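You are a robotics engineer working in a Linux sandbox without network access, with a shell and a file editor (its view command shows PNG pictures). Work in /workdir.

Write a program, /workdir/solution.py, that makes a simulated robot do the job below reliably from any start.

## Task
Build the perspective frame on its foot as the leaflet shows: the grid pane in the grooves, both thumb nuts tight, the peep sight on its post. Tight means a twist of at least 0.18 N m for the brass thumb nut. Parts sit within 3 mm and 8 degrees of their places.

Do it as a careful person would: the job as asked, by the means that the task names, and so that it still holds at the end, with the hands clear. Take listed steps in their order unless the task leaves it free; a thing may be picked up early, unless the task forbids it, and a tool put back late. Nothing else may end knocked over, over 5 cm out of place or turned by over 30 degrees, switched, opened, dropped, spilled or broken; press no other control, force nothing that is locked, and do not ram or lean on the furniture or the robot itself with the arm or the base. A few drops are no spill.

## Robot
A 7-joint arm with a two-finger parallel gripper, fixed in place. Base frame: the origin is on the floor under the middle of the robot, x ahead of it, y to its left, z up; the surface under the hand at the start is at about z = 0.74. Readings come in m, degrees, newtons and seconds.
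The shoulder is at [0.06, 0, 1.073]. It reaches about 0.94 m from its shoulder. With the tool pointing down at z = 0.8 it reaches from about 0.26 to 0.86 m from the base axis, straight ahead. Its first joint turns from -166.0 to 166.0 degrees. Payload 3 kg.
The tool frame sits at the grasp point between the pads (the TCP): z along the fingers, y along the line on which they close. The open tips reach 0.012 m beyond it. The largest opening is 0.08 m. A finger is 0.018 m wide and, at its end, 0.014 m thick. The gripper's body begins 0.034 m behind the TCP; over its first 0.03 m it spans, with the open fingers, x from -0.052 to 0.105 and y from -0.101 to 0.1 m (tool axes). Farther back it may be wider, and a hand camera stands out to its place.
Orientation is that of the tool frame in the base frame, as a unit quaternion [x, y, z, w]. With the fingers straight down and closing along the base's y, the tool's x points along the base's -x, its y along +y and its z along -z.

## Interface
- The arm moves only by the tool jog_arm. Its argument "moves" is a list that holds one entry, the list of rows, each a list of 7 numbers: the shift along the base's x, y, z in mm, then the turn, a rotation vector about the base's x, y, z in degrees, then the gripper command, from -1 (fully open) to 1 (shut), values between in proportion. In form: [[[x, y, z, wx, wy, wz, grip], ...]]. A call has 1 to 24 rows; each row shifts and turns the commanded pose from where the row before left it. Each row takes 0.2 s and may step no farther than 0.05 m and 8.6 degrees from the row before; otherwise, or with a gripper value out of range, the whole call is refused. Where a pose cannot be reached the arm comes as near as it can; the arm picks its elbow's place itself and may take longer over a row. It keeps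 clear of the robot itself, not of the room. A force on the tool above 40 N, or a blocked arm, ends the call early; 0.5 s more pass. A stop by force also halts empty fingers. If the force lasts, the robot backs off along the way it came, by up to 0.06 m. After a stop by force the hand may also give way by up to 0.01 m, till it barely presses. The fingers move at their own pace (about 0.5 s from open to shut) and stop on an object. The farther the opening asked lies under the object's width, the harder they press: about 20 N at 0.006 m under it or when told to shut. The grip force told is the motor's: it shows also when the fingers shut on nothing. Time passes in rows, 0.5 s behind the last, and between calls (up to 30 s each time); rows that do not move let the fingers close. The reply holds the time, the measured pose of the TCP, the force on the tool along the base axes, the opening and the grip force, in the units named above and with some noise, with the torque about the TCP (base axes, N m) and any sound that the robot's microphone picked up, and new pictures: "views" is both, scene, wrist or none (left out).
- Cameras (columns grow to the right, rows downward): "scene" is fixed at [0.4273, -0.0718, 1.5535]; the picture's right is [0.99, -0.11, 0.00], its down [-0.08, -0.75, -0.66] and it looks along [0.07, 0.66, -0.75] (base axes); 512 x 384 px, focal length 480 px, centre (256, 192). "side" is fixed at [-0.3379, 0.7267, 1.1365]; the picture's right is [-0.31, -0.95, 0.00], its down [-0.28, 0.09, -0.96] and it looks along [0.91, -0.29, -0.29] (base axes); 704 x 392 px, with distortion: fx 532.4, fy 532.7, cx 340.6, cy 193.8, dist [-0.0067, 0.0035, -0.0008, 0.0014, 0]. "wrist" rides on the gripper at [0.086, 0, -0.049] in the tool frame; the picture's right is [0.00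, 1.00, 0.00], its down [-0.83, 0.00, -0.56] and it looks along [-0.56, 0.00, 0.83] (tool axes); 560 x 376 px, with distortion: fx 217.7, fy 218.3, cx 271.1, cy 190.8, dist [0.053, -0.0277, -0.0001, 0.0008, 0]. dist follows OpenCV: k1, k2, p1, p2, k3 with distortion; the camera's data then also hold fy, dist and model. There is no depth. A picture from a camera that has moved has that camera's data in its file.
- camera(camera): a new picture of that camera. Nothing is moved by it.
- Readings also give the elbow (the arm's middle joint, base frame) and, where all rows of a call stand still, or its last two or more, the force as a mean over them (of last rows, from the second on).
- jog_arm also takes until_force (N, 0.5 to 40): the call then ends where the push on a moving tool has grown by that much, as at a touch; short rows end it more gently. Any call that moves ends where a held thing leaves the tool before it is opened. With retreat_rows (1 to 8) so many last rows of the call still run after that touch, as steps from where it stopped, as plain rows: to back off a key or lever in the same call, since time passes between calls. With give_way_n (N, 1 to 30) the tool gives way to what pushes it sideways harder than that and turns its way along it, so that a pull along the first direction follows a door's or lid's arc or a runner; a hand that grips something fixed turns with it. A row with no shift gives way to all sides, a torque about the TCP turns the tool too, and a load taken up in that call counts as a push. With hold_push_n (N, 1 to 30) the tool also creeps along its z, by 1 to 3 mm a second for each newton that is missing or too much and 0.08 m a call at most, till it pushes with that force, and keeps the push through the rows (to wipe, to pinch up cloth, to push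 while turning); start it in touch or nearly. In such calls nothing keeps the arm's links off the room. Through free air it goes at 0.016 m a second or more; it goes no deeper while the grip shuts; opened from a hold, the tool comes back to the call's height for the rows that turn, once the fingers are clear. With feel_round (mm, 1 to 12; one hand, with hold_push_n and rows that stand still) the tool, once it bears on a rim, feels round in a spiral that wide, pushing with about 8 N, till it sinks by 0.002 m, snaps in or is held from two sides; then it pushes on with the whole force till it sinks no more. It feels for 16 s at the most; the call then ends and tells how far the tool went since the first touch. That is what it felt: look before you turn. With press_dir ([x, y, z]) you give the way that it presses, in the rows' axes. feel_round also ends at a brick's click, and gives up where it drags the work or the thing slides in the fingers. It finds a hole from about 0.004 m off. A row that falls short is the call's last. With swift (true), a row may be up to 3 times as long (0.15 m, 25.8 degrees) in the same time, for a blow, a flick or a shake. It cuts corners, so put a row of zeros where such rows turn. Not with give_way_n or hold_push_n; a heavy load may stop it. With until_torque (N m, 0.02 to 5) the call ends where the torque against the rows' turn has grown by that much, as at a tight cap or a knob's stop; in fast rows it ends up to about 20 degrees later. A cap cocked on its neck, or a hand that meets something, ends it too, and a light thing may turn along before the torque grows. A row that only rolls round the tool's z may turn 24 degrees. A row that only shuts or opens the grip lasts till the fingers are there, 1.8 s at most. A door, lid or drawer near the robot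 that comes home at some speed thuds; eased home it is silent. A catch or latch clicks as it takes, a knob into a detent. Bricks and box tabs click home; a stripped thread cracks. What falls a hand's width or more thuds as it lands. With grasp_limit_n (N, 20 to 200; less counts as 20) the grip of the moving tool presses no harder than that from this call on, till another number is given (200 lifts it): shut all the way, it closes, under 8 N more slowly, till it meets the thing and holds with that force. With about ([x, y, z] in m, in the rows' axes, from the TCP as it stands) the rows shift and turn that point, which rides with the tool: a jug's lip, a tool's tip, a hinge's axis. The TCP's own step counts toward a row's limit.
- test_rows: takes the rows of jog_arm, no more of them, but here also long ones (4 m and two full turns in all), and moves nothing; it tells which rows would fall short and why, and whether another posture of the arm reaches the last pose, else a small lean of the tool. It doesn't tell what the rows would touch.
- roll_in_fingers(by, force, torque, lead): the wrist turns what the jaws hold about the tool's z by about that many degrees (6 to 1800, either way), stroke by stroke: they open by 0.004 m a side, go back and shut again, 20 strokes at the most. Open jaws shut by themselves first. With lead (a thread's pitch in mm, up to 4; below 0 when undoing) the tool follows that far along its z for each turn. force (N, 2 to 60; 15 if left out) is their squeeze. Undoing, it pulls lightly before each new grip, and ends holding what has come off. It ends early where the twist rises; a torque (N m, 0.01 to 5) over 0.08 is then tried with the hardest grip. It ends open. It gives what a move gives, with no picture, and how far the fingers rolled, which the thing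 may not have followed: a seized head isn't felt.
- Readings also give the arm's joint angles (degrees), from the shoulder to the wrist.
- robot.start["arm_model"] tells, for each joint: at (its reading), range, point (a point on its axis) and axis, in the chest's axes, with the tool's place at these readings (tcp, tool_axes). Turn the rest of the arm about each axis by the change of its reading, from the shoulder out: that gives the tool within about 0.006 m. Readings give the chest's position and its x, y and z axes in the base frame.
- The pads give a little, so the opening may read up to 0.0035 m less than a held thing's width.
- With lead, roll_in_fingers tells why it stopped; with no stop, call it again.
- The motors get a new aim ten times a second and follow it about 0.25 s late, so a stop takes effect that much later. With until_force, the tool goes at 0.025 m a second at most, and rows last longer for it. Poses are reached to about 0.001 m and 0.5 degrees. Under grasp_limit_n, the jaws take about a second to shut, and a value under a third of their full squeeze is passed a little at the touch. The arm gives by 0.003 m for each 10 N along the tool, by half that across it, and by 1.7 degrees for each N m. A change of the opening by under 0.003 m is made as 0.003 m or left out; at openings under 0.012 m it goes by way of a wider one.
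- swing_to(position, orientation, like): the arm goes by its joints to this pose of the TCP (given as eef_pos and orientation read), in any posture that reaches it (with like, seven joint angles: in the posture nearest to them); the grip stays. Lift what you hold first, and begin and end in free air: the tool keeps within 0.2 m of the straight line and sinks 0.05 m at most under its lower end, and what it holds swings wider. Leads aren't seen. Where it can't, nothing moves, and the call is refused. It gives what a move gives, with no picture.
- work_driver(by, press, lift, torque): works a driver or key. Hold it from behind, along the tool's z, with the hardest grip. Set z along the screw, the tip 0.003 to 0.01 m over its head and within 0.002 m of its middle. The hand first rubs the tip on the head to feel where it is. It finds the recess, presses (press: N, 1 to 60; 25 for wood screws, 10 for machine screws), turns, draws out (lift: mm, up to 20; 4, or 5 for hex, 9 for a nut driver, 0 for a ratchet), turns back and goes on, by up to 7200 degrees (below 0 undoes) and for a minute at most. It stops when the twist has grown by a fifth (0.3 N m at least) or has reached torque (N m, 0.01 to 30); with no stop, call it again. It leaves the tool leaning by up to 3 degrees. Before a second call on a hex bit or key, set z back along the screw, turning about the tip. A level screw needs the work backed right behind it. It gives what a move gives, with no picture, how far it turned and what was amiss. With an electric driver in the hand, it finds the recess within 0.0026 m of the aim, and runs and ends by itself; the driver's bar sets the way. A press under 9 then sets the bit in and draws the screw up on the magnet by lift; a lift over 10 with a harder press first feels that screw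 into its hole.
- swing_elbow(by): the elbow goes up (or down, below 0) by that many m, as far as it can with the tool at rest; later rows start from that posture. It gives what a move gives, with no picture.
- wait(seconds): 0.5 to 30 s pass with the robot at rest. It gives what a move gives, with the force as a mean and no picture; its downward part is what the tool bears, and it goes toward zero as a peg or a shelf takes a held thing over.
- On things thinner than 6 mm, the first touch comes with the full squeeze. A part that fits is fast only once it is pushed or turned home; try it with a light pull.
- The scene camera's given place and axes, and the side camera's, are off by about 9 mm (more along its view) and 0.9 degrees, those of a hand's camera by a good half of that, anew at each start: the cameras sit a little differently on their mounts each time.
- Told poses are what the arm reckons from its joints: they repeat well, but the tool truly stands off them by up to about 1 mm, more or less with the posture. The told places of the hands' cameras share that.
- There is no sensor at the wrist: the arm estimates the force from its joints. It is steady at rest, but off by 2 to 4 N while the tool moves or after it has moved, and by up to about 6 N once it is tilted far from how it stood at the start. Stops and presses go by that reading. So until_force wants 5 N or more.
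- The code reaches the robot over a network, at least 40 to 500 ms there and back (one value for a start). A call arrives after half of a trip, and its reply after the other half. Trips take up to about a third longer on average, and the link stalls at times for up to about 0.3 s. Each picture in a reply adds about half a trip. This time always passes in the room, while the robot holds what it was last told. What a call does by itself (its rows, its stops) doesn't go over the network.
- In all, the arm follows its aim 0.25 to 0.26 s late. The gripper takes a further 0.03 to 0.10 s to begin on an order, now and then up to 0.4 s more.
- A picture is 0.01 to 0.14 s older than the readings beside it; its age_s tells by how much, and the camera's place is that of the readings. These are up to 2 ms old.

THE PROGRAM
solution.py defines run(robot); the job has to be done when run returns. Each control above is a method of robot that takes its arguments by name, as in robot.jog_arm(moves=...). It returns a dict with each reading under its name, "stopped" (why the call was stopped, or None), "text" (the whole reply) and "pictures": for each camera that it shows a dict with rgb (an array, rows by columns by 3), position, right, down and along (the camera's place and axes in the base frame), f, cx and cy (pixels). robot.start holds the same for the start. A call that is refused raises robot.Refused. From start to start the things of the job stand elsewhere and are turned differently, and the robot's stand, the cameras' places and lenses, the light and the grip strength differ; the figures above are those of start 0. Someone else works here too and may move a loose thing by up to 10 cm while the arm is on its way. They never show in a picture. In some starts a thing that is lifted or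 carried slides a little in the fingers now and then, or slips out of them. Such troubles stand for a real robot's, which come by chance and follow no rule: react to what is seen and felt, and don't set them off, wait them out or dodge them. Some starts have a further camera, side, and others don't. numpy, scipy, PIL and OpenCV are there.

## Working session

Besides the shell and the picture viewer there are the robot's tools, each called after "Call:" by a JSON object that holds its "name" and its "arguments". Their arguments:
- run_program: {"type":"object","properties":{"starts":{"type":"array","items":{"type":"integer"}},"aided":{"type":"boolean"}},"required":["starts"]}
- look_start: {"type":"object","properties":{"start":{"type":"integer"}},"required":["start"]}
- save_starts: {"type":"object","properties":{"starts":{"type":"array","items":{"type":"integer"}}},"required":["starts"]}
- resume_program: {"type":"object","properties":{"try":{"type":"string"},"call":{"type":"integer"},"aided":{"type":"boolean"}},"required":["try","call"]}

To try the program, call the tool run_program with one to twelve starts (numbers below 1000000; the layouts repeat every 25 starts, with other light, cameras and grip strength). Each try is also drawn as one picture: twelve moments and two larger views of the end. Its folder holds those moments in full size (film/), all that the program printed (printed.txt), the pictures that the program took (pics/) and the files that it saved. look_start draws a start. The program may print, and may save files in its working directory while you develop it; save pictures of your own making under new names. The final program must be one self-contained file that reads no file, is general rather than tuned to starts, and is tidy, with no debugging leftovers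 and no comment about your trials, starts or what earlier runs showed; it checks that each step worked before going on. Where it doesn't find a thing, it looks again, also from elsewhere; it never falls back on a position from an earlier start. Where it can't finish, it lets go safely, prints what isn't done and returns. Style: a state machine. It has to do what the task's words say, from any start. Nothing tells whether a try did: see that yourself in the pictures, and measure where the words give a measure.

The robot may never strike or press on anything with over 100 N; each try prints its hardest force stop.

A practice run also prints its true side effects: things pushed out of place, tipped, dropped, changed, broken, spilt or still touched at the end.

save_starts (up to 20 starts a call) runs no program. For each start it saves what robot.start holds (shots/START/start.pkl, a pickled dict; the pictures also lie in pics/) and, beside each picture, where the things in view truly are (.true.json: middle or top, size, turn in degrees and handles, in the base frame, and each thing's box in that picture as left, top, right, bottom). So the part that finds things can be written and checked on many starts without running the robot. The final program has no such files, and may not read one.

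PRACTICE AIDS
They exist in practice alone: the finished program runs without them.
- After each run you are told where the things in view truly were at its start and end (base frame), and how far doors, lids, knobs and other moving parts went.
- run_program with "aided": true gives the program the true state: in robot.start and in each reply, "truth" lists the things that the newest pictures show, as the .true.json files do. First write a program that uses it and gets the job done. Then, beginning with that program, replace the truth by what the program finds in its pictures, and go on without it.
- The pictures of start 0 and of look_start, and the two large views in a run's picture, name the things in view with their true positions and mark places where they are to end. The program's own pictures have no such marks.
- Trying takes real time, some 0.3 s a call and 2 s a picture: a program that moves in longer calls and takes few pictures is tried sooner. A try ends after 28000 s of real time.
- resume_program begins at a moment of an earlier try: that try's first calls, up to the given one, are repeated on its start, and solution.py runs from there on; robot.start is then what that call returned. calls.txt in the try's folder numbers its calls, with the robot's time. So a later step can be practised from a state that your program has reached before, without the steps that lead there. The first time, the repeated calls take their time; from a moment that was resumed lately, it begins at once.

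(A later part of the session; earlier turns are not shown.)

```bash
cd /workdir && cat src/a_geometry.py src/b_models.py
```

```text
import collections
import functools
import itertools
import math
import operator

import cv2
import numpy as np
from scipy.spatial import cKDTree
from scipy.spatial.transform import Rotation

MM = 1e-3
X, Y, Z = np.eye(3)


# --------------------------------------------------------------------------------------
# Poses (4 x 4 matrices, metres) and solids
# --------------------------------------------------------------------------------------
def pose(position=(0, 0, 0), rotation=None):
    matrix = np.eye(4)
    matrix[:3, 3] = position
    if rotation is not None:
        matrix[:3, :3] = rotation
    return matrix


def shift(x=0.0, y=0.0, z=0.0):
    return pose((x, y, z))


def turn(axis, degrees):
    vector = np.asarray(axis, float) * math.radians(degrees)
    return pose(rotation=cv2.Rodrigues(vector)[0])


def inverse(matrix):
    return np.linalg.inv(matrix)


def carry(matrix, points):
    """Points moved by a pose, or by each of a stack of poses."""
    if matrix.ndim > 2:
        return points @ np.swapaxes(matrix[..., :3, :3], -1, -2) + matrix[..., None, :3, 3]
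    return points @ matrix[:3, :3].T + matrix[:3, 3]


def stack(positions, rotation_vectors):
    poses = np.tile(np.eye(4), (len(positions), 1, 1))
    poses[:, :3, :3] = Rotation.from_rotvec(rotation_vectors).as_matrix()
    poses[:, :3, 3] = positions
    return poses


def rotation_vector(rotation):
    return Rotation.from_matrix(rotation[:3, :3]).as_rotvec()


def slant(tools):
    """How far the fingers point away from straight down, in degrees."""
    return np.degrees(np.arccos(np.clip(-tools[..., 2, 2], -1, 1)))


def nudge(matrix, step):
    """The pose shifted by step[:3] and turned by step[3:], both in its own axes."""
    return matrix @ pose(step[:3], cv2.Rodrigues(np.array(step[3:], float))[0])


def offset(first, second):
    """The step that nudges the first pose onto the second."""
    between = inverse(first) @ second
    return np.r_[between[:3, 3], rotation_vector(between)]


def unit(vector):
    return vector / np.maximum(np.linalg.norm(vector, axis=-1, keepdims=True), 1e-12)


def angle_between(first, second):
    return math.degrees(math.acos(np.clip(unit(first) @ unit(second), -1, 1)))


def ramp(value, low, high):
    return np.clip((value - low) / (high - low), 0, 1)


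def rectangle(x0, x1, y0, y1):
    return np.array([[x0, y0], [x1, y0], [x1, y1], [x0, y1]], float)


def centred(width, depth, x=0.0, y=0.0):
    return rectangle(x - width / 2, x + width / 2, y - depth / 2, y + depth / 2)


def ring(diameter, x=0.0, y=0.0, sides=20):
    angles = np.arange(sides) * 2 * np.pi / sides
    return np.c_[x + diameter / 2 * np.cos(angles), y + diameter / 2 * np.sin(angles)]


ALONG_X = pose(rotation=np.c_[Y, Z, X])
ALONG_Y = pose(rotation=np.c_[X, Z, -Y])


class Shape:
    """A rigid thing as convex solids plus the lines that show on it. Sizes are given in mm."""

    def __init__(self, spacing=2.0):
        self.spacing = spacing
        self.solids = []
        self.corners = []
        self.lines = []

    def solid(self, outline, low, high, frame=np.eye(4)):
        sides = np.roll(outline, -1, 0) - outline
        outward = unit(np.c_[sides[:, 1], -sides[:, 0], np.zeros(len(sides))])
        normals = np.vstack([outward, Z, -Z]) @ frame[:3, :3].T
        reach = np.r_[np.sum(outward[:, :2] * outline, 1), high, -low] * MM
        self.solids.append((normals, reach + normals @ frame[:3, 3]))
        corners = np.vstack([np.c_[outline, np.full(len(outline), z)] for z in (low, high)])
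        self.corners.append(carry(frame, corners * MM))
        return self

    def line(self, start, end, first, second, frame=np.eye(4), kind=0):
        """A line between two faces. Kind 0 is a crease, 1 shows only in outline, 2 is a dark stroke."""
        start, end = np.array(start, float), np.array(end, float)
        count = max(1, round(np.linalg.norm(end - start) / self.spacing))
        points = start + (np.arange(count)[:, None] + 0.5) / count * (end - start)
        axes = np.array([unit(end - start), first, second]) @ frame[:3, :3].T
        self.lines.append(np.c_[carry(frame, points * MM), np.tile(np.r_[axes.ravel(), kind], (count, 1))])
        return self

    def mark(self, outline, level, facing=1, frame=np.eye(4)):
        for start, end in zip(outline, np.roll(outline, -1, 0)):
            self.line((*start, level), (*end, level), facing * Z, facing * Z, frame)
        return self

    def prism(self, outline, low, high, frame=np.eye(4), pieces=None, ends=(True, True)):
        for piece in [outline] if pieces is None else pieces:
            self.solid(piece, low, high, frame)
        following = np.roll(outline, -1, 0)
        sides = following - outline
        outward = unit(np.c_[sides[:, 1], -sides[:, 0], np.zeros(len(sides))])
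        for k, (start, end) in enumerate(zip(outline, following)):
            for level, cap, shown in ((low, -Z, ends[0]), (high, Z, ends[1])):
                if shown:
                    self.line((*start, level), (*end, level), outward[k], cap, frame)
            rounded = outward[k] @ outward[k - 1] > 0.8
            self.line((*start, low), (*start, high), outward[k], outward[k - 1], frame, int(rounded))
        return self

    def finish(self):
        table = np.vstack(self.lines) if self.lines else np.zeros((0, 13))
        self.points, self.tangents, self.first, self.second = (table[:, k:k + 3] for k in (0, 3, 6, 9))
        self.kinds = table[:, 12].astype(int)
        self.hull = np.vstack(self.corners) if self.corners else self.points
        self.middle = (self.hull.min(0) + self.hull.max(0)) / 2
        self.radius = np.linalg.norm(self.hull - self.middle, axis=1).max()
        return self

    def blocks(self, eye, points, margin=0.25 * MM):
        """Which of the points this shape hides from the eye (both in the shape's own axes)."""
        hidden = np.zeros(len(points), bool)
        rays = points - eye
        along = np.clip(rays @ (self.middle - eye) / np.sum(rays * rays, 1), 0, 1)
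        near = np.flatnonzero(np.linalg.norm(eye + along[:, None] * rays - self.middle, axis=1) < self.radius + abs(margin))
        if not len(near):
            return hidden
        for normals, reach in self.solids:
            slope = rays[near] @ normals.T
            slope[np.abs(slope) < 1e-12] = 1e-12
            meet = (reach - margin - normals @ eye) / slope
            enter = np.where(slope < 0, meet, 0).max(1)
            leave = np.where(slope > 0, meet, 1).min(1)
            hidden[near] |= enter < leave
        return hidden

    def holds(self, points, margin=0.0):
        """Which of the points (in the shape's own axes) lie inside it, or within the margin of it."""
        inside = np.zeros(points.shape[:-1], bool)
        for normals, reach in self.solids:
            inside |= (points @ normals.T - reach).max(-1) < margin
        return inside

    def skin(self, spacing, depth=0.0):
        """Points spread over the surface, moved inward by depth."""
        found = []
        for (normals, reach), corners in zip(self.solids, self.corners):
            low, high = corners.min(0) + depth, corners.max(0) - depth
            steps = [np.linspace(a, b, max(2, math.ceil((b - a) / spacing) + 1)) for a, b in zip(low, high)]
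            grid = np.stack(np.meshgrid(*steps), -1).reshape(-1, 3)
            beyond = grid @ normals.T - reach + depth
            outmost = beyond.max(1)
            near = np.abs(outmost) < spacing / 2
            grid = grid[near] - normals[beyond[near].argmax(1)] * outmost[near, None]
            found.append(grid[(grid @ normals.T - reach + depth).max(1) < 0.3 * MM])
        return np.vstack(found)


class Relief:
    """The height of things over the table, on a millimetre grid in the board's axes."""

    SIZE = np.array([1200, 900])

    def __init__(self, board, things):
        self.back = inverse(board)
        self.heights = np.zeros(self.SIZE, np.float32)
        self.layers = {0: self.heights}
        for shape, place in things:
            for solid, corners in zip(shape.solids, shape.corners):
                self.add(*solid, corners, self.back @ place)

    def cells(self, points):
        return np.clip(np.rint(points[..., :2] / MM + self.SIZE / 2).astype(int), 0, self.SIZE - 1)

    def add(self, normals, reach, corners, place):
        cells = self.cells(carry(place, corners))
        low, high = cells.min(0), cells.max(0) + 1
        normals = normals @ place[:3, :3].T
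        xs, ys = ((np.arange(low[k], high[k]) - self.SIZE[k] / 2) * MM for k in (0, 1))
        top, bottom = np.full((len(xs), len(ys)), np.inf), -np.inf
        for (x, y, z), limit in zip(normals, reach + normals @ place[:3, 3]):
            level = (limit - x * xs[:, None] - y * ys) / math.copysign(max(abs(z), 1e-6), z)
            top, bottom = (np.minimum(top, level), bottom) if math.copysign(1, z) > 0 else (top, np.maximum(bottom, level))
        patch = self.heights[low[0]:high[0], low[1]:high[1]]
        patch[:] = np.where(top > bottom, np.maximum(patch, top), patch)

    def gaps(self, points, berth=0):
        """How high points lie over whatever stands within berth (mm) of them."""
        if berth not in self.layers:
            form = cv2.MORPH_ELLIPSE if berth < 12 else cv2.MORPH_RECT
            self.layers[berth] = cv2.dilate(self.heights, cv2.getStructuringElement(form, (2 * berth + 1,) * 2))
        points = carry(self.back, points)
        cells = self.cells(points)
        return points[..., 2] - self.layers[berth][cells[..., 0], cells[..., 1]]

    def settle(self, places, points):
        """The poses raised or lowered until the points (in their axes) just touch what is under them."""
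        places = places.copy()
        places[..., 2, 3] -= self.gaps(carry(places, points)).min(-1)
        return places


# --------------------------------------------------------------------------------------
# The kit. Board axes: x along its length, y away from the robot, z up from the table (mm)
# --------------------------------------------------------------------------------------
TABLE_HEIGHT = 0.74
BOARD_SIZE = (680, 310)
BOARD_TOP = 12
FOOT_SIZE = (240, 190)
FOOT_TOP = 36
ROD_X, ROD_Y, ROD_TOP = 90, 60, 178
MORTISE_Y, MORTISE_DEPTH = -68, 12
SILL_FLOOR = 12
STILE_HEIGHT = 110
STILE_BORE = -2.5
RAIL_HEIGHT = 12
POST_SHOULDER = 61
HALF_TURN = turn(Z, 180)


def spot(x, y, z, heading=0.0):
    return shift(x * MM, y * MM, z * MM) @ turn(Z, heading)


def board_shape():
    shape = Shape(10).prism(centred(*BOARD_SIZE), 0, BOARD_TOP)
    shape.solid(centred(176, 22, 240, 90), BOARD_TOP, 30).solid(centred(34, 26, 200, 0), BOARD_TOP, 28.5)
    for x, y in itertools.product((1, -1), repeat=2):
        shape.solid(centred(30, 8, x * 113, y * 99.5), BOARD_TOP, 21)
        shape.solid(centred(8, 30, x * 124.5, y * 88), BOARD_TOP, 21)
    for x in (183, 247):
        shape.solid(ring(6, x, -86, 8), BOARD_TOP, 17)
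    for y in (-50, 50):
        shape.solid(ring(6, -305, y, 8), BOARD_TOP, 48)
    return shape.finish()


def foot_shape():
    shape = Shape(4).prism(centred(*FOOT_SIZE), 16, FOOT_TOP, ends=(False, True))
    shape.mark(centred(18.8, 10.8, 0, MORTISE_Y), FOOT_TOP).mark(rectangle(-110, -20, -83, -67), FOOT_TOP)
    for side in (1, -1):
        shape.prism(ring(6, side * ROD_X, ROD_Y, 16), FOOT_TOP, ROD_TOP, ends=(False, False))
    return shape.finish()


def room_shape():
    """The leaflet, leaning back behind the board, and the wall behind it."""
    leaflet = np.array([[174, 0], [330, 0], [330, 272], [318, 272]], float)
    return Shape().solid(leaflet, -215, 215, ALONG_X).solid(rectangle(-700, 700, 330, 500), 0, 900).finish()


def sill_shape():
    section = np.array([[-13.4, 0], [13.4, 0], [13.4, 18], [11, 18], [9.4, SILL_FLOOR],
                        [-9.4, SILL_FLOOR], [-11, 18], [-13.4, 18]])
    pieces = [rectangle(-13.4, 13.4, 0, SILL_FLOOR), section[1:5], section[[5, 6, 7, 0]]]
    shape = Shape(2.5).prism(section, -108, 108, ALONG_X, pieces)
    for side in (1, -1):
        shape.mark(ring(7, side * ROD_X, 0, 12), SILL_FLOOR).mark(ring(7, side * ROD_X, 0, 12), 0, -1)
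    return shape.finish()


def rail_shape():
    shape = Shape(2.5).prism(centred(216, 18), 0, RAIL_HEIGHT)
    for side in (1, -1):
        shape.mark(ring(7, side * ROD_X, 0, 12), RAIL_HEIGHT).mark(ring(7, side * ROD_X, 0, 12), 0, -1)
    return shape.finish()


def stile_shape():
    section = np.array([[-11.5, -9], [11.5, -9], [11.5, -2.5], [5.5, -2.5], [5.5, 2.5], [11.5, 2.5],
                        [11.5, 9], [-11.5, 9]])
    pieces = [rectangle(-11.5, 5.5, -9, 9), rectangle(0, 11.5, -9, -2.5), rectangle(0, 11.5, 2.5, 9)]
    bore = ring(7, STILE_BORE, 0, 12)
    return Shape().prism(section, 0, STILE_HEIGHT, pieces=pieces).mark(bore, STILE_HEIGHT).mark(bore, 0, -1).finish()


def pane_shape():
    shape = Shape(3).prism(centred(163, 3.6), 0, 109)
    for face in (1, -1):
        for x in range(-72, 73, 24):
            shape.line((x, face * 1.8, 6.5), (x, face * 1.8, 102.5), face * Y, face * Y, kind=2)
        for z in np.arange(6.5, 103, 24):
            shape.line((-72, face * 1.8, z), (72, face * 1.8, z), face * Y, face * Y, kind=2)
    return shape.finish()


def nut_shape():
    hole = ring(6.6, sides=12)
    return Shape().prism(ring(28, sides=14), 0, 14).mark(hole, 14).mark(hole, 0, -1).finish()


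def post_shape():
    return Shape().prism(centred(18, 10), 0, POST_SHOULDER).prism(centred(11, 6), POST_SHOULDER, 70.5).finish()


def sight_shape():
    shape = Shape(1.5).prism(centred(20, 14), 0, 16).prism(ring(30, 0, 29, 28), -2.5, 2.5, ALONG_Y)
    for face in (1, -1):
        shape.mark(ring(7, 0, 29, 12), face * 2.5, face, ALONG_Y)
    return shape.finish()


class Kind:
    """What is known of one sort of part.

    rests: the turns that lay it on one of its steady sides. twins: the turns that leave it unchanged.
    grips: for the jaws, (closing axis, width, points to close on), in mm.
    """

    def __init__(self, name, shape, colour, rests, twins, grips):
        self.name, self.shape, self.colour, self.grips = name, shape, colour, grips
        self.rests = [np.eye(4)] + [turn(axis, degrees) for axis, degrees in rests]
        middle = pose(shape.middle)
        self.twins = [np.eye(4)] + [middle @ turn(axis, 180) @ inverse(middle) for axis in twins]
        self.skin = shape.skin(4 * MM)
        core = shape.skin(2 * MM, 1.6 * MM)
        self.core = core[np.random.default_rng(0).permutation(len(core))[:60]]

    def levelled(self, place):
        """The place turned about the part's middle until it lies on the nearest steady side."""
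        ups = [place[:3, :3] @ (rest @ twin)[2, :3] for rest in self.rests for twin in self.twins]
        up = max(ups, key=lambda direction: direction[2])
        centre = pose(carry(place, self.shape.middle))
        return centre @ turn(unit(np.cross(up, Z)), angle_between(up, Z)) @ inverse(centre) @ place


ON_ANY_SIDE = [(X, 90), (X, -90), (Y, 90), (Y, -90)]
ALONG_A_BAR = (0, 28.5, -28.5, 50, -50, 72, -72)
SILL = Kind("sill", sill_shape(), "wood", [(X, 90), (X, 180)], [Z],
            [(Y, 26.8, [(x, 0, 12) for x in ALONG_A_BAR]), (Z, 18, [(x, 0, 9) for x in ALONG_A_BAR])])
RAIL = Kind("head rail", rail_shape(), "wood", [(X, 90)], [X, Y, Z],
            [(axis, width, [(x, 0, 6) for x in ALONG_A_BAR]) for axis, width in ((Y, 18), (Z, 12))])
STILE = Kind("stile", stile_shape(), "wood", ON_ANY_SIDE, [X],
             [(axis, width, [(0, 0, z) for z in (98, 80, 55, 30, 12)]) for axis, width in ((X, 23), (Y, 18))])
PANE = Kind("grid pane", pane_shape(), "grid", [(X, 90)], [X, Y, Z],
            [(Y, 3.6, [(x, 0, z) for x in (0, 25, -25, 50, -50, 68, -68) for z in (99, 10)])])
NUT = Kind("thumb nut", nut_shape(), "brass", [(X, 90)], [X],
           [(turn(Z, heading)[:3, 1], 27.3, [(0, 0, 7)]) for heading in range(0, 180, 15)])
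POST = Kind("post", post_shape(), "wood", ON_ANY_SIDE, [Z],
            [(axis, width, [(0, 0, z) for z in (51, 38)]) for axis, width in ((X, 18), (Y, 10))])
SIGHT = Kind("peep sight", sight_shape(), "black", [(X, 99), (Y, 80), (Y, 90)], [Z],
             [(Y, 14, [(0, 0, 10)]), (Y, 5, [(0, 0, 30)]), (X, 20, [(0, 0, 7), (0, 0, 4)]), (X, 30, [(0, 0, 29)])])
BOARD, FOOT, ROOM = board_shape(), foot_shape(), room_shape()
HOLDERS = {STILE: [spot(-302.5, 50, BOARD_TOP), spot(-302.5, -50, BOARD_TOP)],
           PANE: [spot(240, 90, 16)], POST: [spot(200, 0, 16)]}


class Seat:
    """A part's place in the foot's axes.

    The part goes in from depth mm above it, is pressed home with press newtons, and is steered
    by a point up to guide mm above its own bottom.
    """

    def __init__(self, name, kind, place, depth, press, guide=0):
        self.name, self.kind, self.place, self.press = name, kind, place, press
        self.depth, self.guide = depth * MM, guide * MM

    def course(self, height, lean=0.0):
        """The part's pose at this height over the seat, leaning towards the robot by lean degrees."""
        pivot = shift(*self.place[:2, 3], self.place[2, 3] + height + np.clip(self.depth - height, 0, self.guide))
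        return pivot @ turn(X, lean) @ inverse(pivot) @ shift(z=height) @ self.place


def leaflet_steps():
    floor = FOOT_TOP + SILL_FLOOR
    head = floor + STILE_HEIGHT
    crown = head + RAIL_HEIGHT
    socket = FOOT_TOP - MORTISE_DEPTH
    return [Seat("the sill", SILL, spot(0, ROD_Y, FOOT_TOP), ROD_TOP - FOOT_TOP, 8, SILL_FLOOR / 2),
            Seat("the right stile", STILE, spot(ROD_X + STILE_BORE, ROD_Y, floor, 180), ROD_TOP - floor, 8),
            Seat("the left stile", STILE, spot(-ROD_X - STILE_BORE, ROD_Y, floor), ROD_TOP - floor, 8),
            Seat("the grid pane", PANE, spot(0, ROD_Y, floor), STILE_HEIGHT, 8, 100),
            Seat("the head rail", RAIL, spot(0, ROD_Y, head), ROD_TOP - head, 8, RAIL_HEIGHT / 2),
            Seat("the right thumb nut", NUT, spot(ROD_X, ROD_Y, crown), ROD_TOP - crown, 8),
            Seat("the left thumb nut", NUT, spot(-ROD_X, ROD_Y, crown), ROD_TOP - crown, 8),
            Seat("the post", POST, spot(0, MORTISE_Y, socket), MORTISE_DEPTH, 12),
            Seat("the peep sight", SIGHT, spot(0, MORTISE_Y, socket + POST_SHOULDER), 9.5, 12)]


# --------------------------------------------------------------------------------------
# The hand, in tool axes
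# --------------------------------------------------------------------------------------
CAMERA_TILT = math.radians(34.2)
CAMERA_MOUNT = pose((0.0858, 0, -0.0484), np.c_[Y, [-math.cos(CAMERA_TILT), 0, -math.sin(CAMERA_TILT)],
                                                [-math.sin(CAMERA_TILT), 0, math.cos(CAMERA_TILT)]])
POINTING_DOWN = pose(rotation=np.diag([-1.0, 1.0, -1.0]))


def palm_shape():
    body = np.array([[-32, -126], [32, -126], [32, -90], [21, -34], [-21, -34], [-32, -90]], float)
    shape = Shape().solid(body, -103, 103, ALONG_Y).solid(rectangle(-52, -20, -18, 18), -86, -44)
    shape.solid(centred(27, 27), -23, 4, CAMERA_MOUNT)
    shape.solid(np.array([[20, -100], [26, -110], [90, -68], [84, -58]], float), -6, 6, ALONG_Y)
    shape.solid(ring(96, sides=12), -265, -105).solid(rectangle(-38, 38, -92, 0), -160, -105)
    return shape.finish()


@functools.lru_cache(maxsize=None)
def finger_shape(opening, spare=0.0):
    """Both fingers at this opening (m), made thicker all round by spare (mm)."""
    shape = Shape()
    inner = opening / 2 / MM - spare
    for side in (np.eye(4), HALF_TURN):
        shape.solid(rectangle(-9 - spare, 9 + spare, inner, inner + 14 + 2 * spare), -9, 12 + spare, side)
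        shank = np.array([[inner + 7, -40], [inner + 27 + 2 * spare, -40], [inner + 27 + 2 * spare, -28],
                          [inner + 16 + 2 * spare, -7], [inner + 3, -7]])
        shape.solid(shank, -10.5 - spare, 10.5 + spare, side @ ALONG_X)
    return shape.finish()


PALM = palm_shape()
```

```bash
cd /workdir && cat src/f_job.py
```

```text
# --------------------------------------------------------------------------------------
# The job, as a state machine. Each state does one thing, checks it, and names the next state
# --------------------------------------------------------------------------------------
SURVEY_VIEWS = [(-110, -70, 250, 10, 0), (-250, -110, 250, 90, 12), (-130, -40, 250, 175, 0), (0, -70, 240, 235, 18),
                (70, -40, 240, 180, 12), (280, -100, 240, 165, 0), (230, -120, 240, 90, 15), (0, -130, 240, 90, -18),
                (130, -90, 240, 10, 0)]
FOUND = 0.48
TIGHT = 0.25
ENTRY = 14 * MM
SEATED = 2 * MM
HOLD_DOUBT = np.r_[np.array([0.12, 0.3, 0.2]) * MM, np.radians([0.15, 0.4, 0.1])]
SLIDE = np.r_[np.array([2, 0, 2]) * MM, np.radians([0.5, 4, 0.2])]
SUPPORT = operator.attrgetter("support")


class Setback(Exception):
    """A step did not go as it should."""


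class Part:
    def __init__(self, kind):
        self.kind = kind
        self.place = None
        self.seat = None
        self.pictures = []


class Bench:
    """Where everything is believed to be. A part whose place is None is in the hand, or not found yet."""

    def __init__(self):
        self.board = self.foot = None
        self.parts = [Part(kind) for kind in (STILE, STILE, PANE, POST, SILL, RAIL, NUT, NUT, SIGHT)]

    def things(self, without=None):
        things = [(BOARD, self.board), (FOOT, self.foot), (ROOM, self.board)]
        return things + [(part.kind.shape, part.place) for part in self.parts if part is not without and part.place is not None]

    def move_foot(self, foot):
        for part in self.parts:
            if part.seat:
                part.place = foot @ inverse(self.foot) @ part.place
        self.foot = foot


class Job:
    def __init__(self, robot):
        self.robot = robot
        self.arm = Arm(robot)
        self.bench = Bench()
        self.seats = leaflet_steps()
        self.mount, self.pale = CAMERA_MOUNT, None
        self.seat = self.part = self.hold = self.grasp = self.width = self.doubt = None
        self.tries = collections.Counter()

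    def run(self):
        state = self.survey
        state = DEBUG.resume(self) or state  # DEBUG
        while state:
            DEBUG.state(self, state)  # DEBUG
            try:
                state = state()
            except (Setback, self.robot.Refused) as setback:
                DEBUG.say('SETBACK', setback)  # DEBUG
                self.tries[self.seat] += 1
                state = self.recover if self.tries[self.seat] < 3 else None

    # ---- moving and looking ----
    def planner(self, part=None):
        return Planner(self.arm.linkage, self.bench, part)

    def check_hold(self):
        if self.hold is not None and self.arm.opening < self.width - max(2 * MM, min(5 * MM, self.width / 2)):
            self.hold = None
            raise Setback(f"the {self.part.kind.name} slipped out of the fingers")

    def expect(self, arrived):
        self.check_hold()
        if not arrived:
            raise Setback(f"the hand was stopped: {self.arm.stopped}")

    def travel(self, goal):
        """Takes the hand, and what it holds, to the goal over everything in the way."""
        arm = self.arm
        load = np.zeros((0, 3)) if self.hold is None else carry(inverse(self.hold), self.part.kind.skin)
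        way = offset(arm.pose, goal)
        if np.linalg.norm(way[:3]) > 12 * MM or np.linalg.norm(way[3:]) > 0.1:
            start = arm.aim
            route = self.planner().route(start, arm.joints, goal, load)
            if route is None:
                raise Setback("no free way")
            top, over, joints = route
            if top is not start:
                self.expect(arm.move(top))
            self.expect(arm.swing(over, joints))
            if over is goal:
                return
        self.expect(arm.move(goal))

    def look(self):
        self.arm.rest(views="wrist")
        self.check_hold()
        DEBUG.picture(self)  # DEBUG
        return Picture(self.arm.reply["pictures"]["wrist"], self.arm, self.mount)

    def look_from(self, tools):
        pictures = []
        for tool in tools:
            self.travel(tool)
            pictures.append(self.look())
        return pictures

    def overview(self):
        planner = self.planner()
        views = [planner.within_reach(self.bench.board @ spot(x, y, z, heading) @ turn(Y, pitch) @ POINTING_DOWN)
                 for x, y, z, heading, pitch in SURVEY_VIEWS]
        return self.look_from([view[0] for view in views if view])

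    def search(self, part, pictures):
        """Looks for the part in these pictures: where it was, in its holder, then anywhere."""
        bench, kind = self.bench, part.kind
        things = bench.things(part)
        guesses = [] if part.place is None else [part.place]
        taken = [other.place[:3, 3] for other in bench.parts if other is not part and other.place is not None]
        guesses += [bench.board @ holder for holder in HOLDERS.get(kind, ())
                    if all(np.linalg.norm((bench.board @ holder)[:3, 3] - other) > 0.02 for other in taken)]
        part.place, part.pictures = None, pictures
        for guess in guesses:
            fit = Fit(pictures, kind.shape, guess, spread(1.5, 1, 1.5, 3), things)
            DEBUG.say('  guess', kind.name, '%.2f' % fit.support, DEBUG.where(fit.place, kind))  # DEBUG
            if fit.support > 0.58:
                part.place = fit.place
                return True
        fit = kind.colour != "grid" and Search(pictures, kind, self.pale, things, bench.board).best()
        DEBUG.say('  search', kind.name, fit and ('%.2f' % fit.merit, DEBUG.where(fit.place, kind)))  # DEBUG
        if fit and fit.merit > FOUND:
            part.place = fit.place
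        return part.place is not None

    def measure_hold(self, picture):
        """Finds in the picture just how the part sits in the fingers: as it did, or slid to somewhere else."""
        shape, tool, things = self.part.kind.shape, picture.tool, self.bench.things()
        guess = tool @ inverse(self.grasp)
        steady = Fit([picture], shape, guess, self.doubt, things, (3, 2, 1.5, 1.5), tool)
        slid = Fit([picture], shape, guess, self.doubt + SLIDE, things, (6, 4, 3, 2, 1.5, 1.5), tool)
        if slid.support < 0.55:
            slips = [shift(x * MM, 0, z * MM) @ turn(Y, pitch) for x, z in ((0, 0), (4, 0), (-4, 0), (0, 4), (0, 8))
                     for pitch in (0, 5, -5, 11, -11, 18, -18, 27, -27)]
            other = max((Fit([picture], shape, tool @ slip @ inverse(self.grasp), self.doubt + SLIDE, things,
                             (6, 4, 3, 2, 1.5, 1.5), tool) for slip in slips), key=SUPPORT)
            if other.support > slid.support + 0.15:
                slid = other
        apart = np.linalg.norm(carry(slid.place, shape.hull) - carry(steady.place, shape.hull), axis=1).max()
        DEBUG.say('  hold %.2f' % steady.support, DEBUG.step(offset(tool, steady.place @ self.grasp)), 'slid %.2f' % slid.support, DEBUG.step(offset(tool, slid.place @ self.grasp)), 'apart %.1f' % (apart * 1000))  # DEBUG
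        if apart > 1.2 * MM and slid.support > max(0.35, steady.support + 0.03):
            self.hold = self.grasp = inverse(slid.place) @ tool
            DEBUG.say('  SLID')  # DEBUG
        else:
            self.hold = inverse(steady.place) @ tool
        DEBUG.fit(picture, [(shape, tool @ inverse(self.hold))])  # DEBUG

    def measure_foot(self, picture):
        bench = self.bench
        screens = [thing for thing in bench.things() if thing[0] is not FOOT]
        if self.hold is not None:
            screens.append((self.part.kind.shape, picture.tool @ inverse(self.hold)))
        fit = Fit([picture], FOOT, bench.foot, spread(0.6, 0.3, 0.05, 0.1), screens, (3, 2, 1.5, 1.5), picture.tool)
        DEBUG.say('  foot %.2f %.0f' % (fit.support, fit.amount), DEBUG.step(offset(bench.foot @ self.seat.place, fit.place @ self.seat.place)))  # DEBUG
        DEBUG.fit(picture, [(FOOT, fit.place)])  # DEBUG
        if fit.support > 0.5:
            bench.move_foot(fit.place)

    # ---- states ----
    def survey(self):
        arm, bench = self.arm, self.bench
        bench.board = bench.foot = find_board([Picture(self.robot.start["pictures"]["scene"])], arm.linkage.shoulder)
        pictures = self.overview()
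        self.mount, bench.board, bench.foot, support = calibrate(pictures, find_board(pictures, arm.linkage.shoulder))
        DEBUG.B = bench.board  # DEBUG
        DEBUG.say('calibration %.2f' % support, DEBUG.step(offset(CAMERA_MOUNT, self.mount)))  # DEBUG
        self.pale = pale_wood(pictures, bench.foot)
        for part in bench.parts:
            self.search(part, pictures)
        return self.choose

    def choose(self):
        done = [part.seat for part in self.bench.parts]
        self.seat = next((seat for seat in self.seats if seat not in done), None)
        if self.seat is None:
            return self.finish
        loose = [part for part in self.bench.parts if part.kind is self.seat.kind and not part.seat]
        self.part = min(loose, key=lambda part: np.inf if part.place is None else np.linalg.norm(part.place[:3, 3] - self.arm.linkage.shoulder))
        return self.find if self.part.place is None else self.pick

    def find(self):
        """Looks for the part from close by where it was, then from further off."""
        part = self.part
        self.arm.grip(FULL_OPENING)
        if part.place is not None:
            centre = carry(part.place, part.kind.shape.middle)
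            if self.search(part, self.look_from(self.planner(part).viewpoints(centre, 3))):
                return self.pick
        if self.search(part, self.overview()):
            return self.pick
        raise Setback(f"the {part.kind.name} is nowhere to be seen")

    def pick(self):
        arm, part, planner = self.arm, self.part, self.planner(self.part)
        picking = planner.picking(part.place, self.seat)
        if picking is None:
            raise Setback(f"no way to grasp the {part.kind.name}")
        effort, number, tool, opening = picking
        grasp, width = inverse(part.place) @ tool, grasps_of(part.kind).widths[number]
        DEBUG.say('  picking %.1f' % effort, DEBUG.where(tool), 'grasp', grasp[:3, 3] * 1000, width, opening)  # DEBUG
        back = pose(withdrawal(tool) * APPROACH)
        self.travel(back @ tool)
        arm.grip(opening)
        picture = self.look()
        things = self.bench.things(part)
        flat = angle_between(part.kind.levelled(part.place)[:3, 2], part.place[:3, 2]) < 1.5
        if flat:
            part.place = part.kind.levelled(part.place)
        fit = Fit([picture] + part.pictures, part.kind.shape, part.place, spread(1, 0.5, 0.02 if flat else 1, 2), things, (3, 2, 1.5, 1.5))
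        close = Fit([picture], part.kind.shape, fit.place, spread(0.7, 0.3, 0.02 if flat else 0.5, 1), things, (3, 2, 1.5, 1.5))
        DEBUG.say('  refit %.2f %.2f' % (fit.support, close.support), DEBUG.step(offset(part.place, fit.place)), DEBUG.step(offset(fit.place, close.place)))  # DEBUG
        DEBUG.fit(picture, [(part.kind.shape, close.place)])  # DEBUG
        if close.support < 0.35 and len(part.pictures) != 3:
            return self.find
        part.place = close.place if close.support > 0.5 else fit.place
        tool = part.place @ grasp
        self.expect(arm.move(pose(withdrawal(tool) * 25 * MM) @ tool))
        self.expect(arm.move(tool, until_force=10))
        arm.grip(0)
        DEBUG.say('  opening', arm.opening * 1000)  # DEBUG
        if not -4 * MM < arm.opening - width < 4 * MM or arm.opening < 1.5 * MM:
            arm.grip(opening)
            self.expect(arm.move(back @ arm.pose))
            raise Setback(f"the fingers missed the {part.kind.name}")
        miss = offset(tool, arm.pose) * [1, 0, 1, 0, 1, 0]
        self.hold = self.grasp = nudge(grasps_of(part.kind).poses[number], miss)
        self.width = arm.opening
        self.doubt = HOLD_DOUBT + [0, 0, 0, abs(offset(grasps_of(part.kind).poses[number], grasp)[3]), 0, 0]
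        lift = max(APPROACH, planner.lift(part.place))
        self.origin, part.place = part.place, None
        self.expect(arm.move(shift(z=lift) @ arm.aim, until_force=20))
        self.measure_hold(self.look())
        return self.carry

    def carry(self):
        """Takes the held part to just over its seat, or to a parking place if it can't be seated like this."""
        planner = self.planner(self.part)
        seating = planner.seating(self.seat, self.hold, self.width, 0)
        if seating is None:
            return self.park
        _, self.twin, self.lean, self.release = seating
        DEBUG.say('  seating', seating[0], self.lean, self.release)  # DEBUG
        self.travel(self.aim(self.seat.depth + HOVER))
        return self.insert

    def aim(self, height, aside=(0, 0)):
        return self.bench.foot @ shift(*aside) @ self.seat.course(height, self.lean) @ self.twin @ self.hold

    def height(self):
        return (self.arm.pose - self.aim(0))[2, 3]

    def park(self):
        arm, part = self.arm, self.part
        parking = self.planner(part).parking(self.seat, self.hold, self.width)
        if parking is None:
            raise Setback(f"no place to set the {part.kind.name} down")
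        _, place, tool, opening = parking
        DEBUG.say('  parking', DEBUG.where(tool), DEBUG.where(place, part.kind))  # DEBUG
        self.travel(shift(z=30 * MM) @ tool)
        self.expect(arm.move(shift(z=8 * MM) @ tool))
        arm.move(tool, until_force=6)
        self.let_go(opening)
        part.place = place
        return self.find

    def let_go(self, opening):
        self.hold = None
        self.arm.grip(opening)
        self.expect(self.arm.move(pose(withdrawal(self.arm.pose) * APPROACH) @ self.arm.aim))

    def line_up(self):
        picture = self.look()
        self.measure_hold(picture)
        self.measure_foot(picture)

    def lower(self):
        """Lowers the part along its course until it meets something, slowly where it may."""
        seat, top = self.seat, self.height()
        slow = seat.depth - ENTRY
        heights = np.r_[np.arange(top, slow, -2 * MM), np.arange(min(top, slow), 6 * MM, -5 * MM),
                        np.arange(min(top, slow, 6 * MM), -4 * MM, -2 * MM)][1:]
        for stretch, force in ((heights[heights >= slow], 5), (heights[heights < slow], 8)):
            if not self.arm.follow([self.aim(height) for height in stretch], until_force=force):
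                break
        self.check_hold()
        DEBUG.err(self, 'lowered')  # DEBUG

    def wiggle(self):
        """Works the part to and fro over the spot that it is aimed at, bearing on it lightly."""
        top = self.height()
        way = [self.aim(top - (0.8 + 0.1 * row) * MM, 1.7 * MM * math.sin(row * np.pi / 2) * turn(Z, 23 * row)[:2, 0])
               for row in range(23)]
        self.expect(self.arm.follow(way))
        DEBUG.err(self, 'wiggled')  # DEBUG

    def feel(self):
        self.arm.rest(3, hold_push_n=self.seat.press, feel_round=2, press_dir=[0, 0, -1])
        DEBUG.err(self, 'felt')  # DEBUG

    def insert(self):
        arm, seat = self.arm, self.seat
        self.line_up()
        self.expect(arm.move(self.aim(seat.depth + 5 * MM)))
        DEBUG.err(self, 'over')  # DEBUG
        self.lower()
        if seat.kind is NUT:
            return self.tighten
        fruitless = 0
        while self.height() > SEATED:
            before = self.height()
            if fruitless == 2:
                self.expect(arm.move(shift(z=seat.depth + HOVER - before) @ arm.aim, until_force=15))
                self.tries[seat] += 1
                if self.tries[seat] < 3:
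                    return self.insert
                raise Setback(f"{seat.name} does not go in")
            (self.wiggle, self.feel)[fruitless]()
            self.lower()
            fruitless = fruitless + 1 if self.height() > before - 4 * MM else 0
        self.line_up()
        DEBUG.err(self, 'seated')  # DEBUG
        self.let_go(self.release)
        return self.inspect

    def tighten(self):
        arm = self.arm
        self.hold = None
        for _ in range(4):
            arm.read(self.robot.roll_in_fingers(by=1800, force=15, torque=TIGHT, lead=1))
            DEBUG.say(arm.reply["text"][:600])  # DEBUG
            if "rose to the torque" in arm.reply["text"]:
                break
        self.let_go(self.release)
        return self.inspect

    def inspect(self):
        """Checks in a picture that the part is in its seat."""
        part, bench = self.part, self.bench
        picture = self.look()
        self.measure_foot(picture)
        place = bench.foot @ self.seat.place @ self.twin
        fit = Fit([picture], part.kind.shape, place, spread(1, 1, 1, 2), bench.things())
        DEBUG.say('  inspect %.2f' % fit.support, DEBUG.step(offset(place, fit.place)))  # DEBUG
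        DEBUG.fit(picture, [(part.kind.shape, fit.place)])  # DEBUG
        part.place, part.seat = fit.place, self.seat
        return self.choose

    def recover(self):
        if self.hold is not None:
            return self.carry
        self.arm.move(shift(z=30 * MM) @ self.arm.pose, until_force=10)
        return self.find

    def finish(self):
        self.arm.move(shift(z=80 * MM) @ self.arm.pose)
        return None


def run(robot):
    job = Job(robot)
    try:  # DEBUG
        job.run()  # DEBUG
    finally:  # DEBUG
        DEBUG.save()  # DEBUG
```

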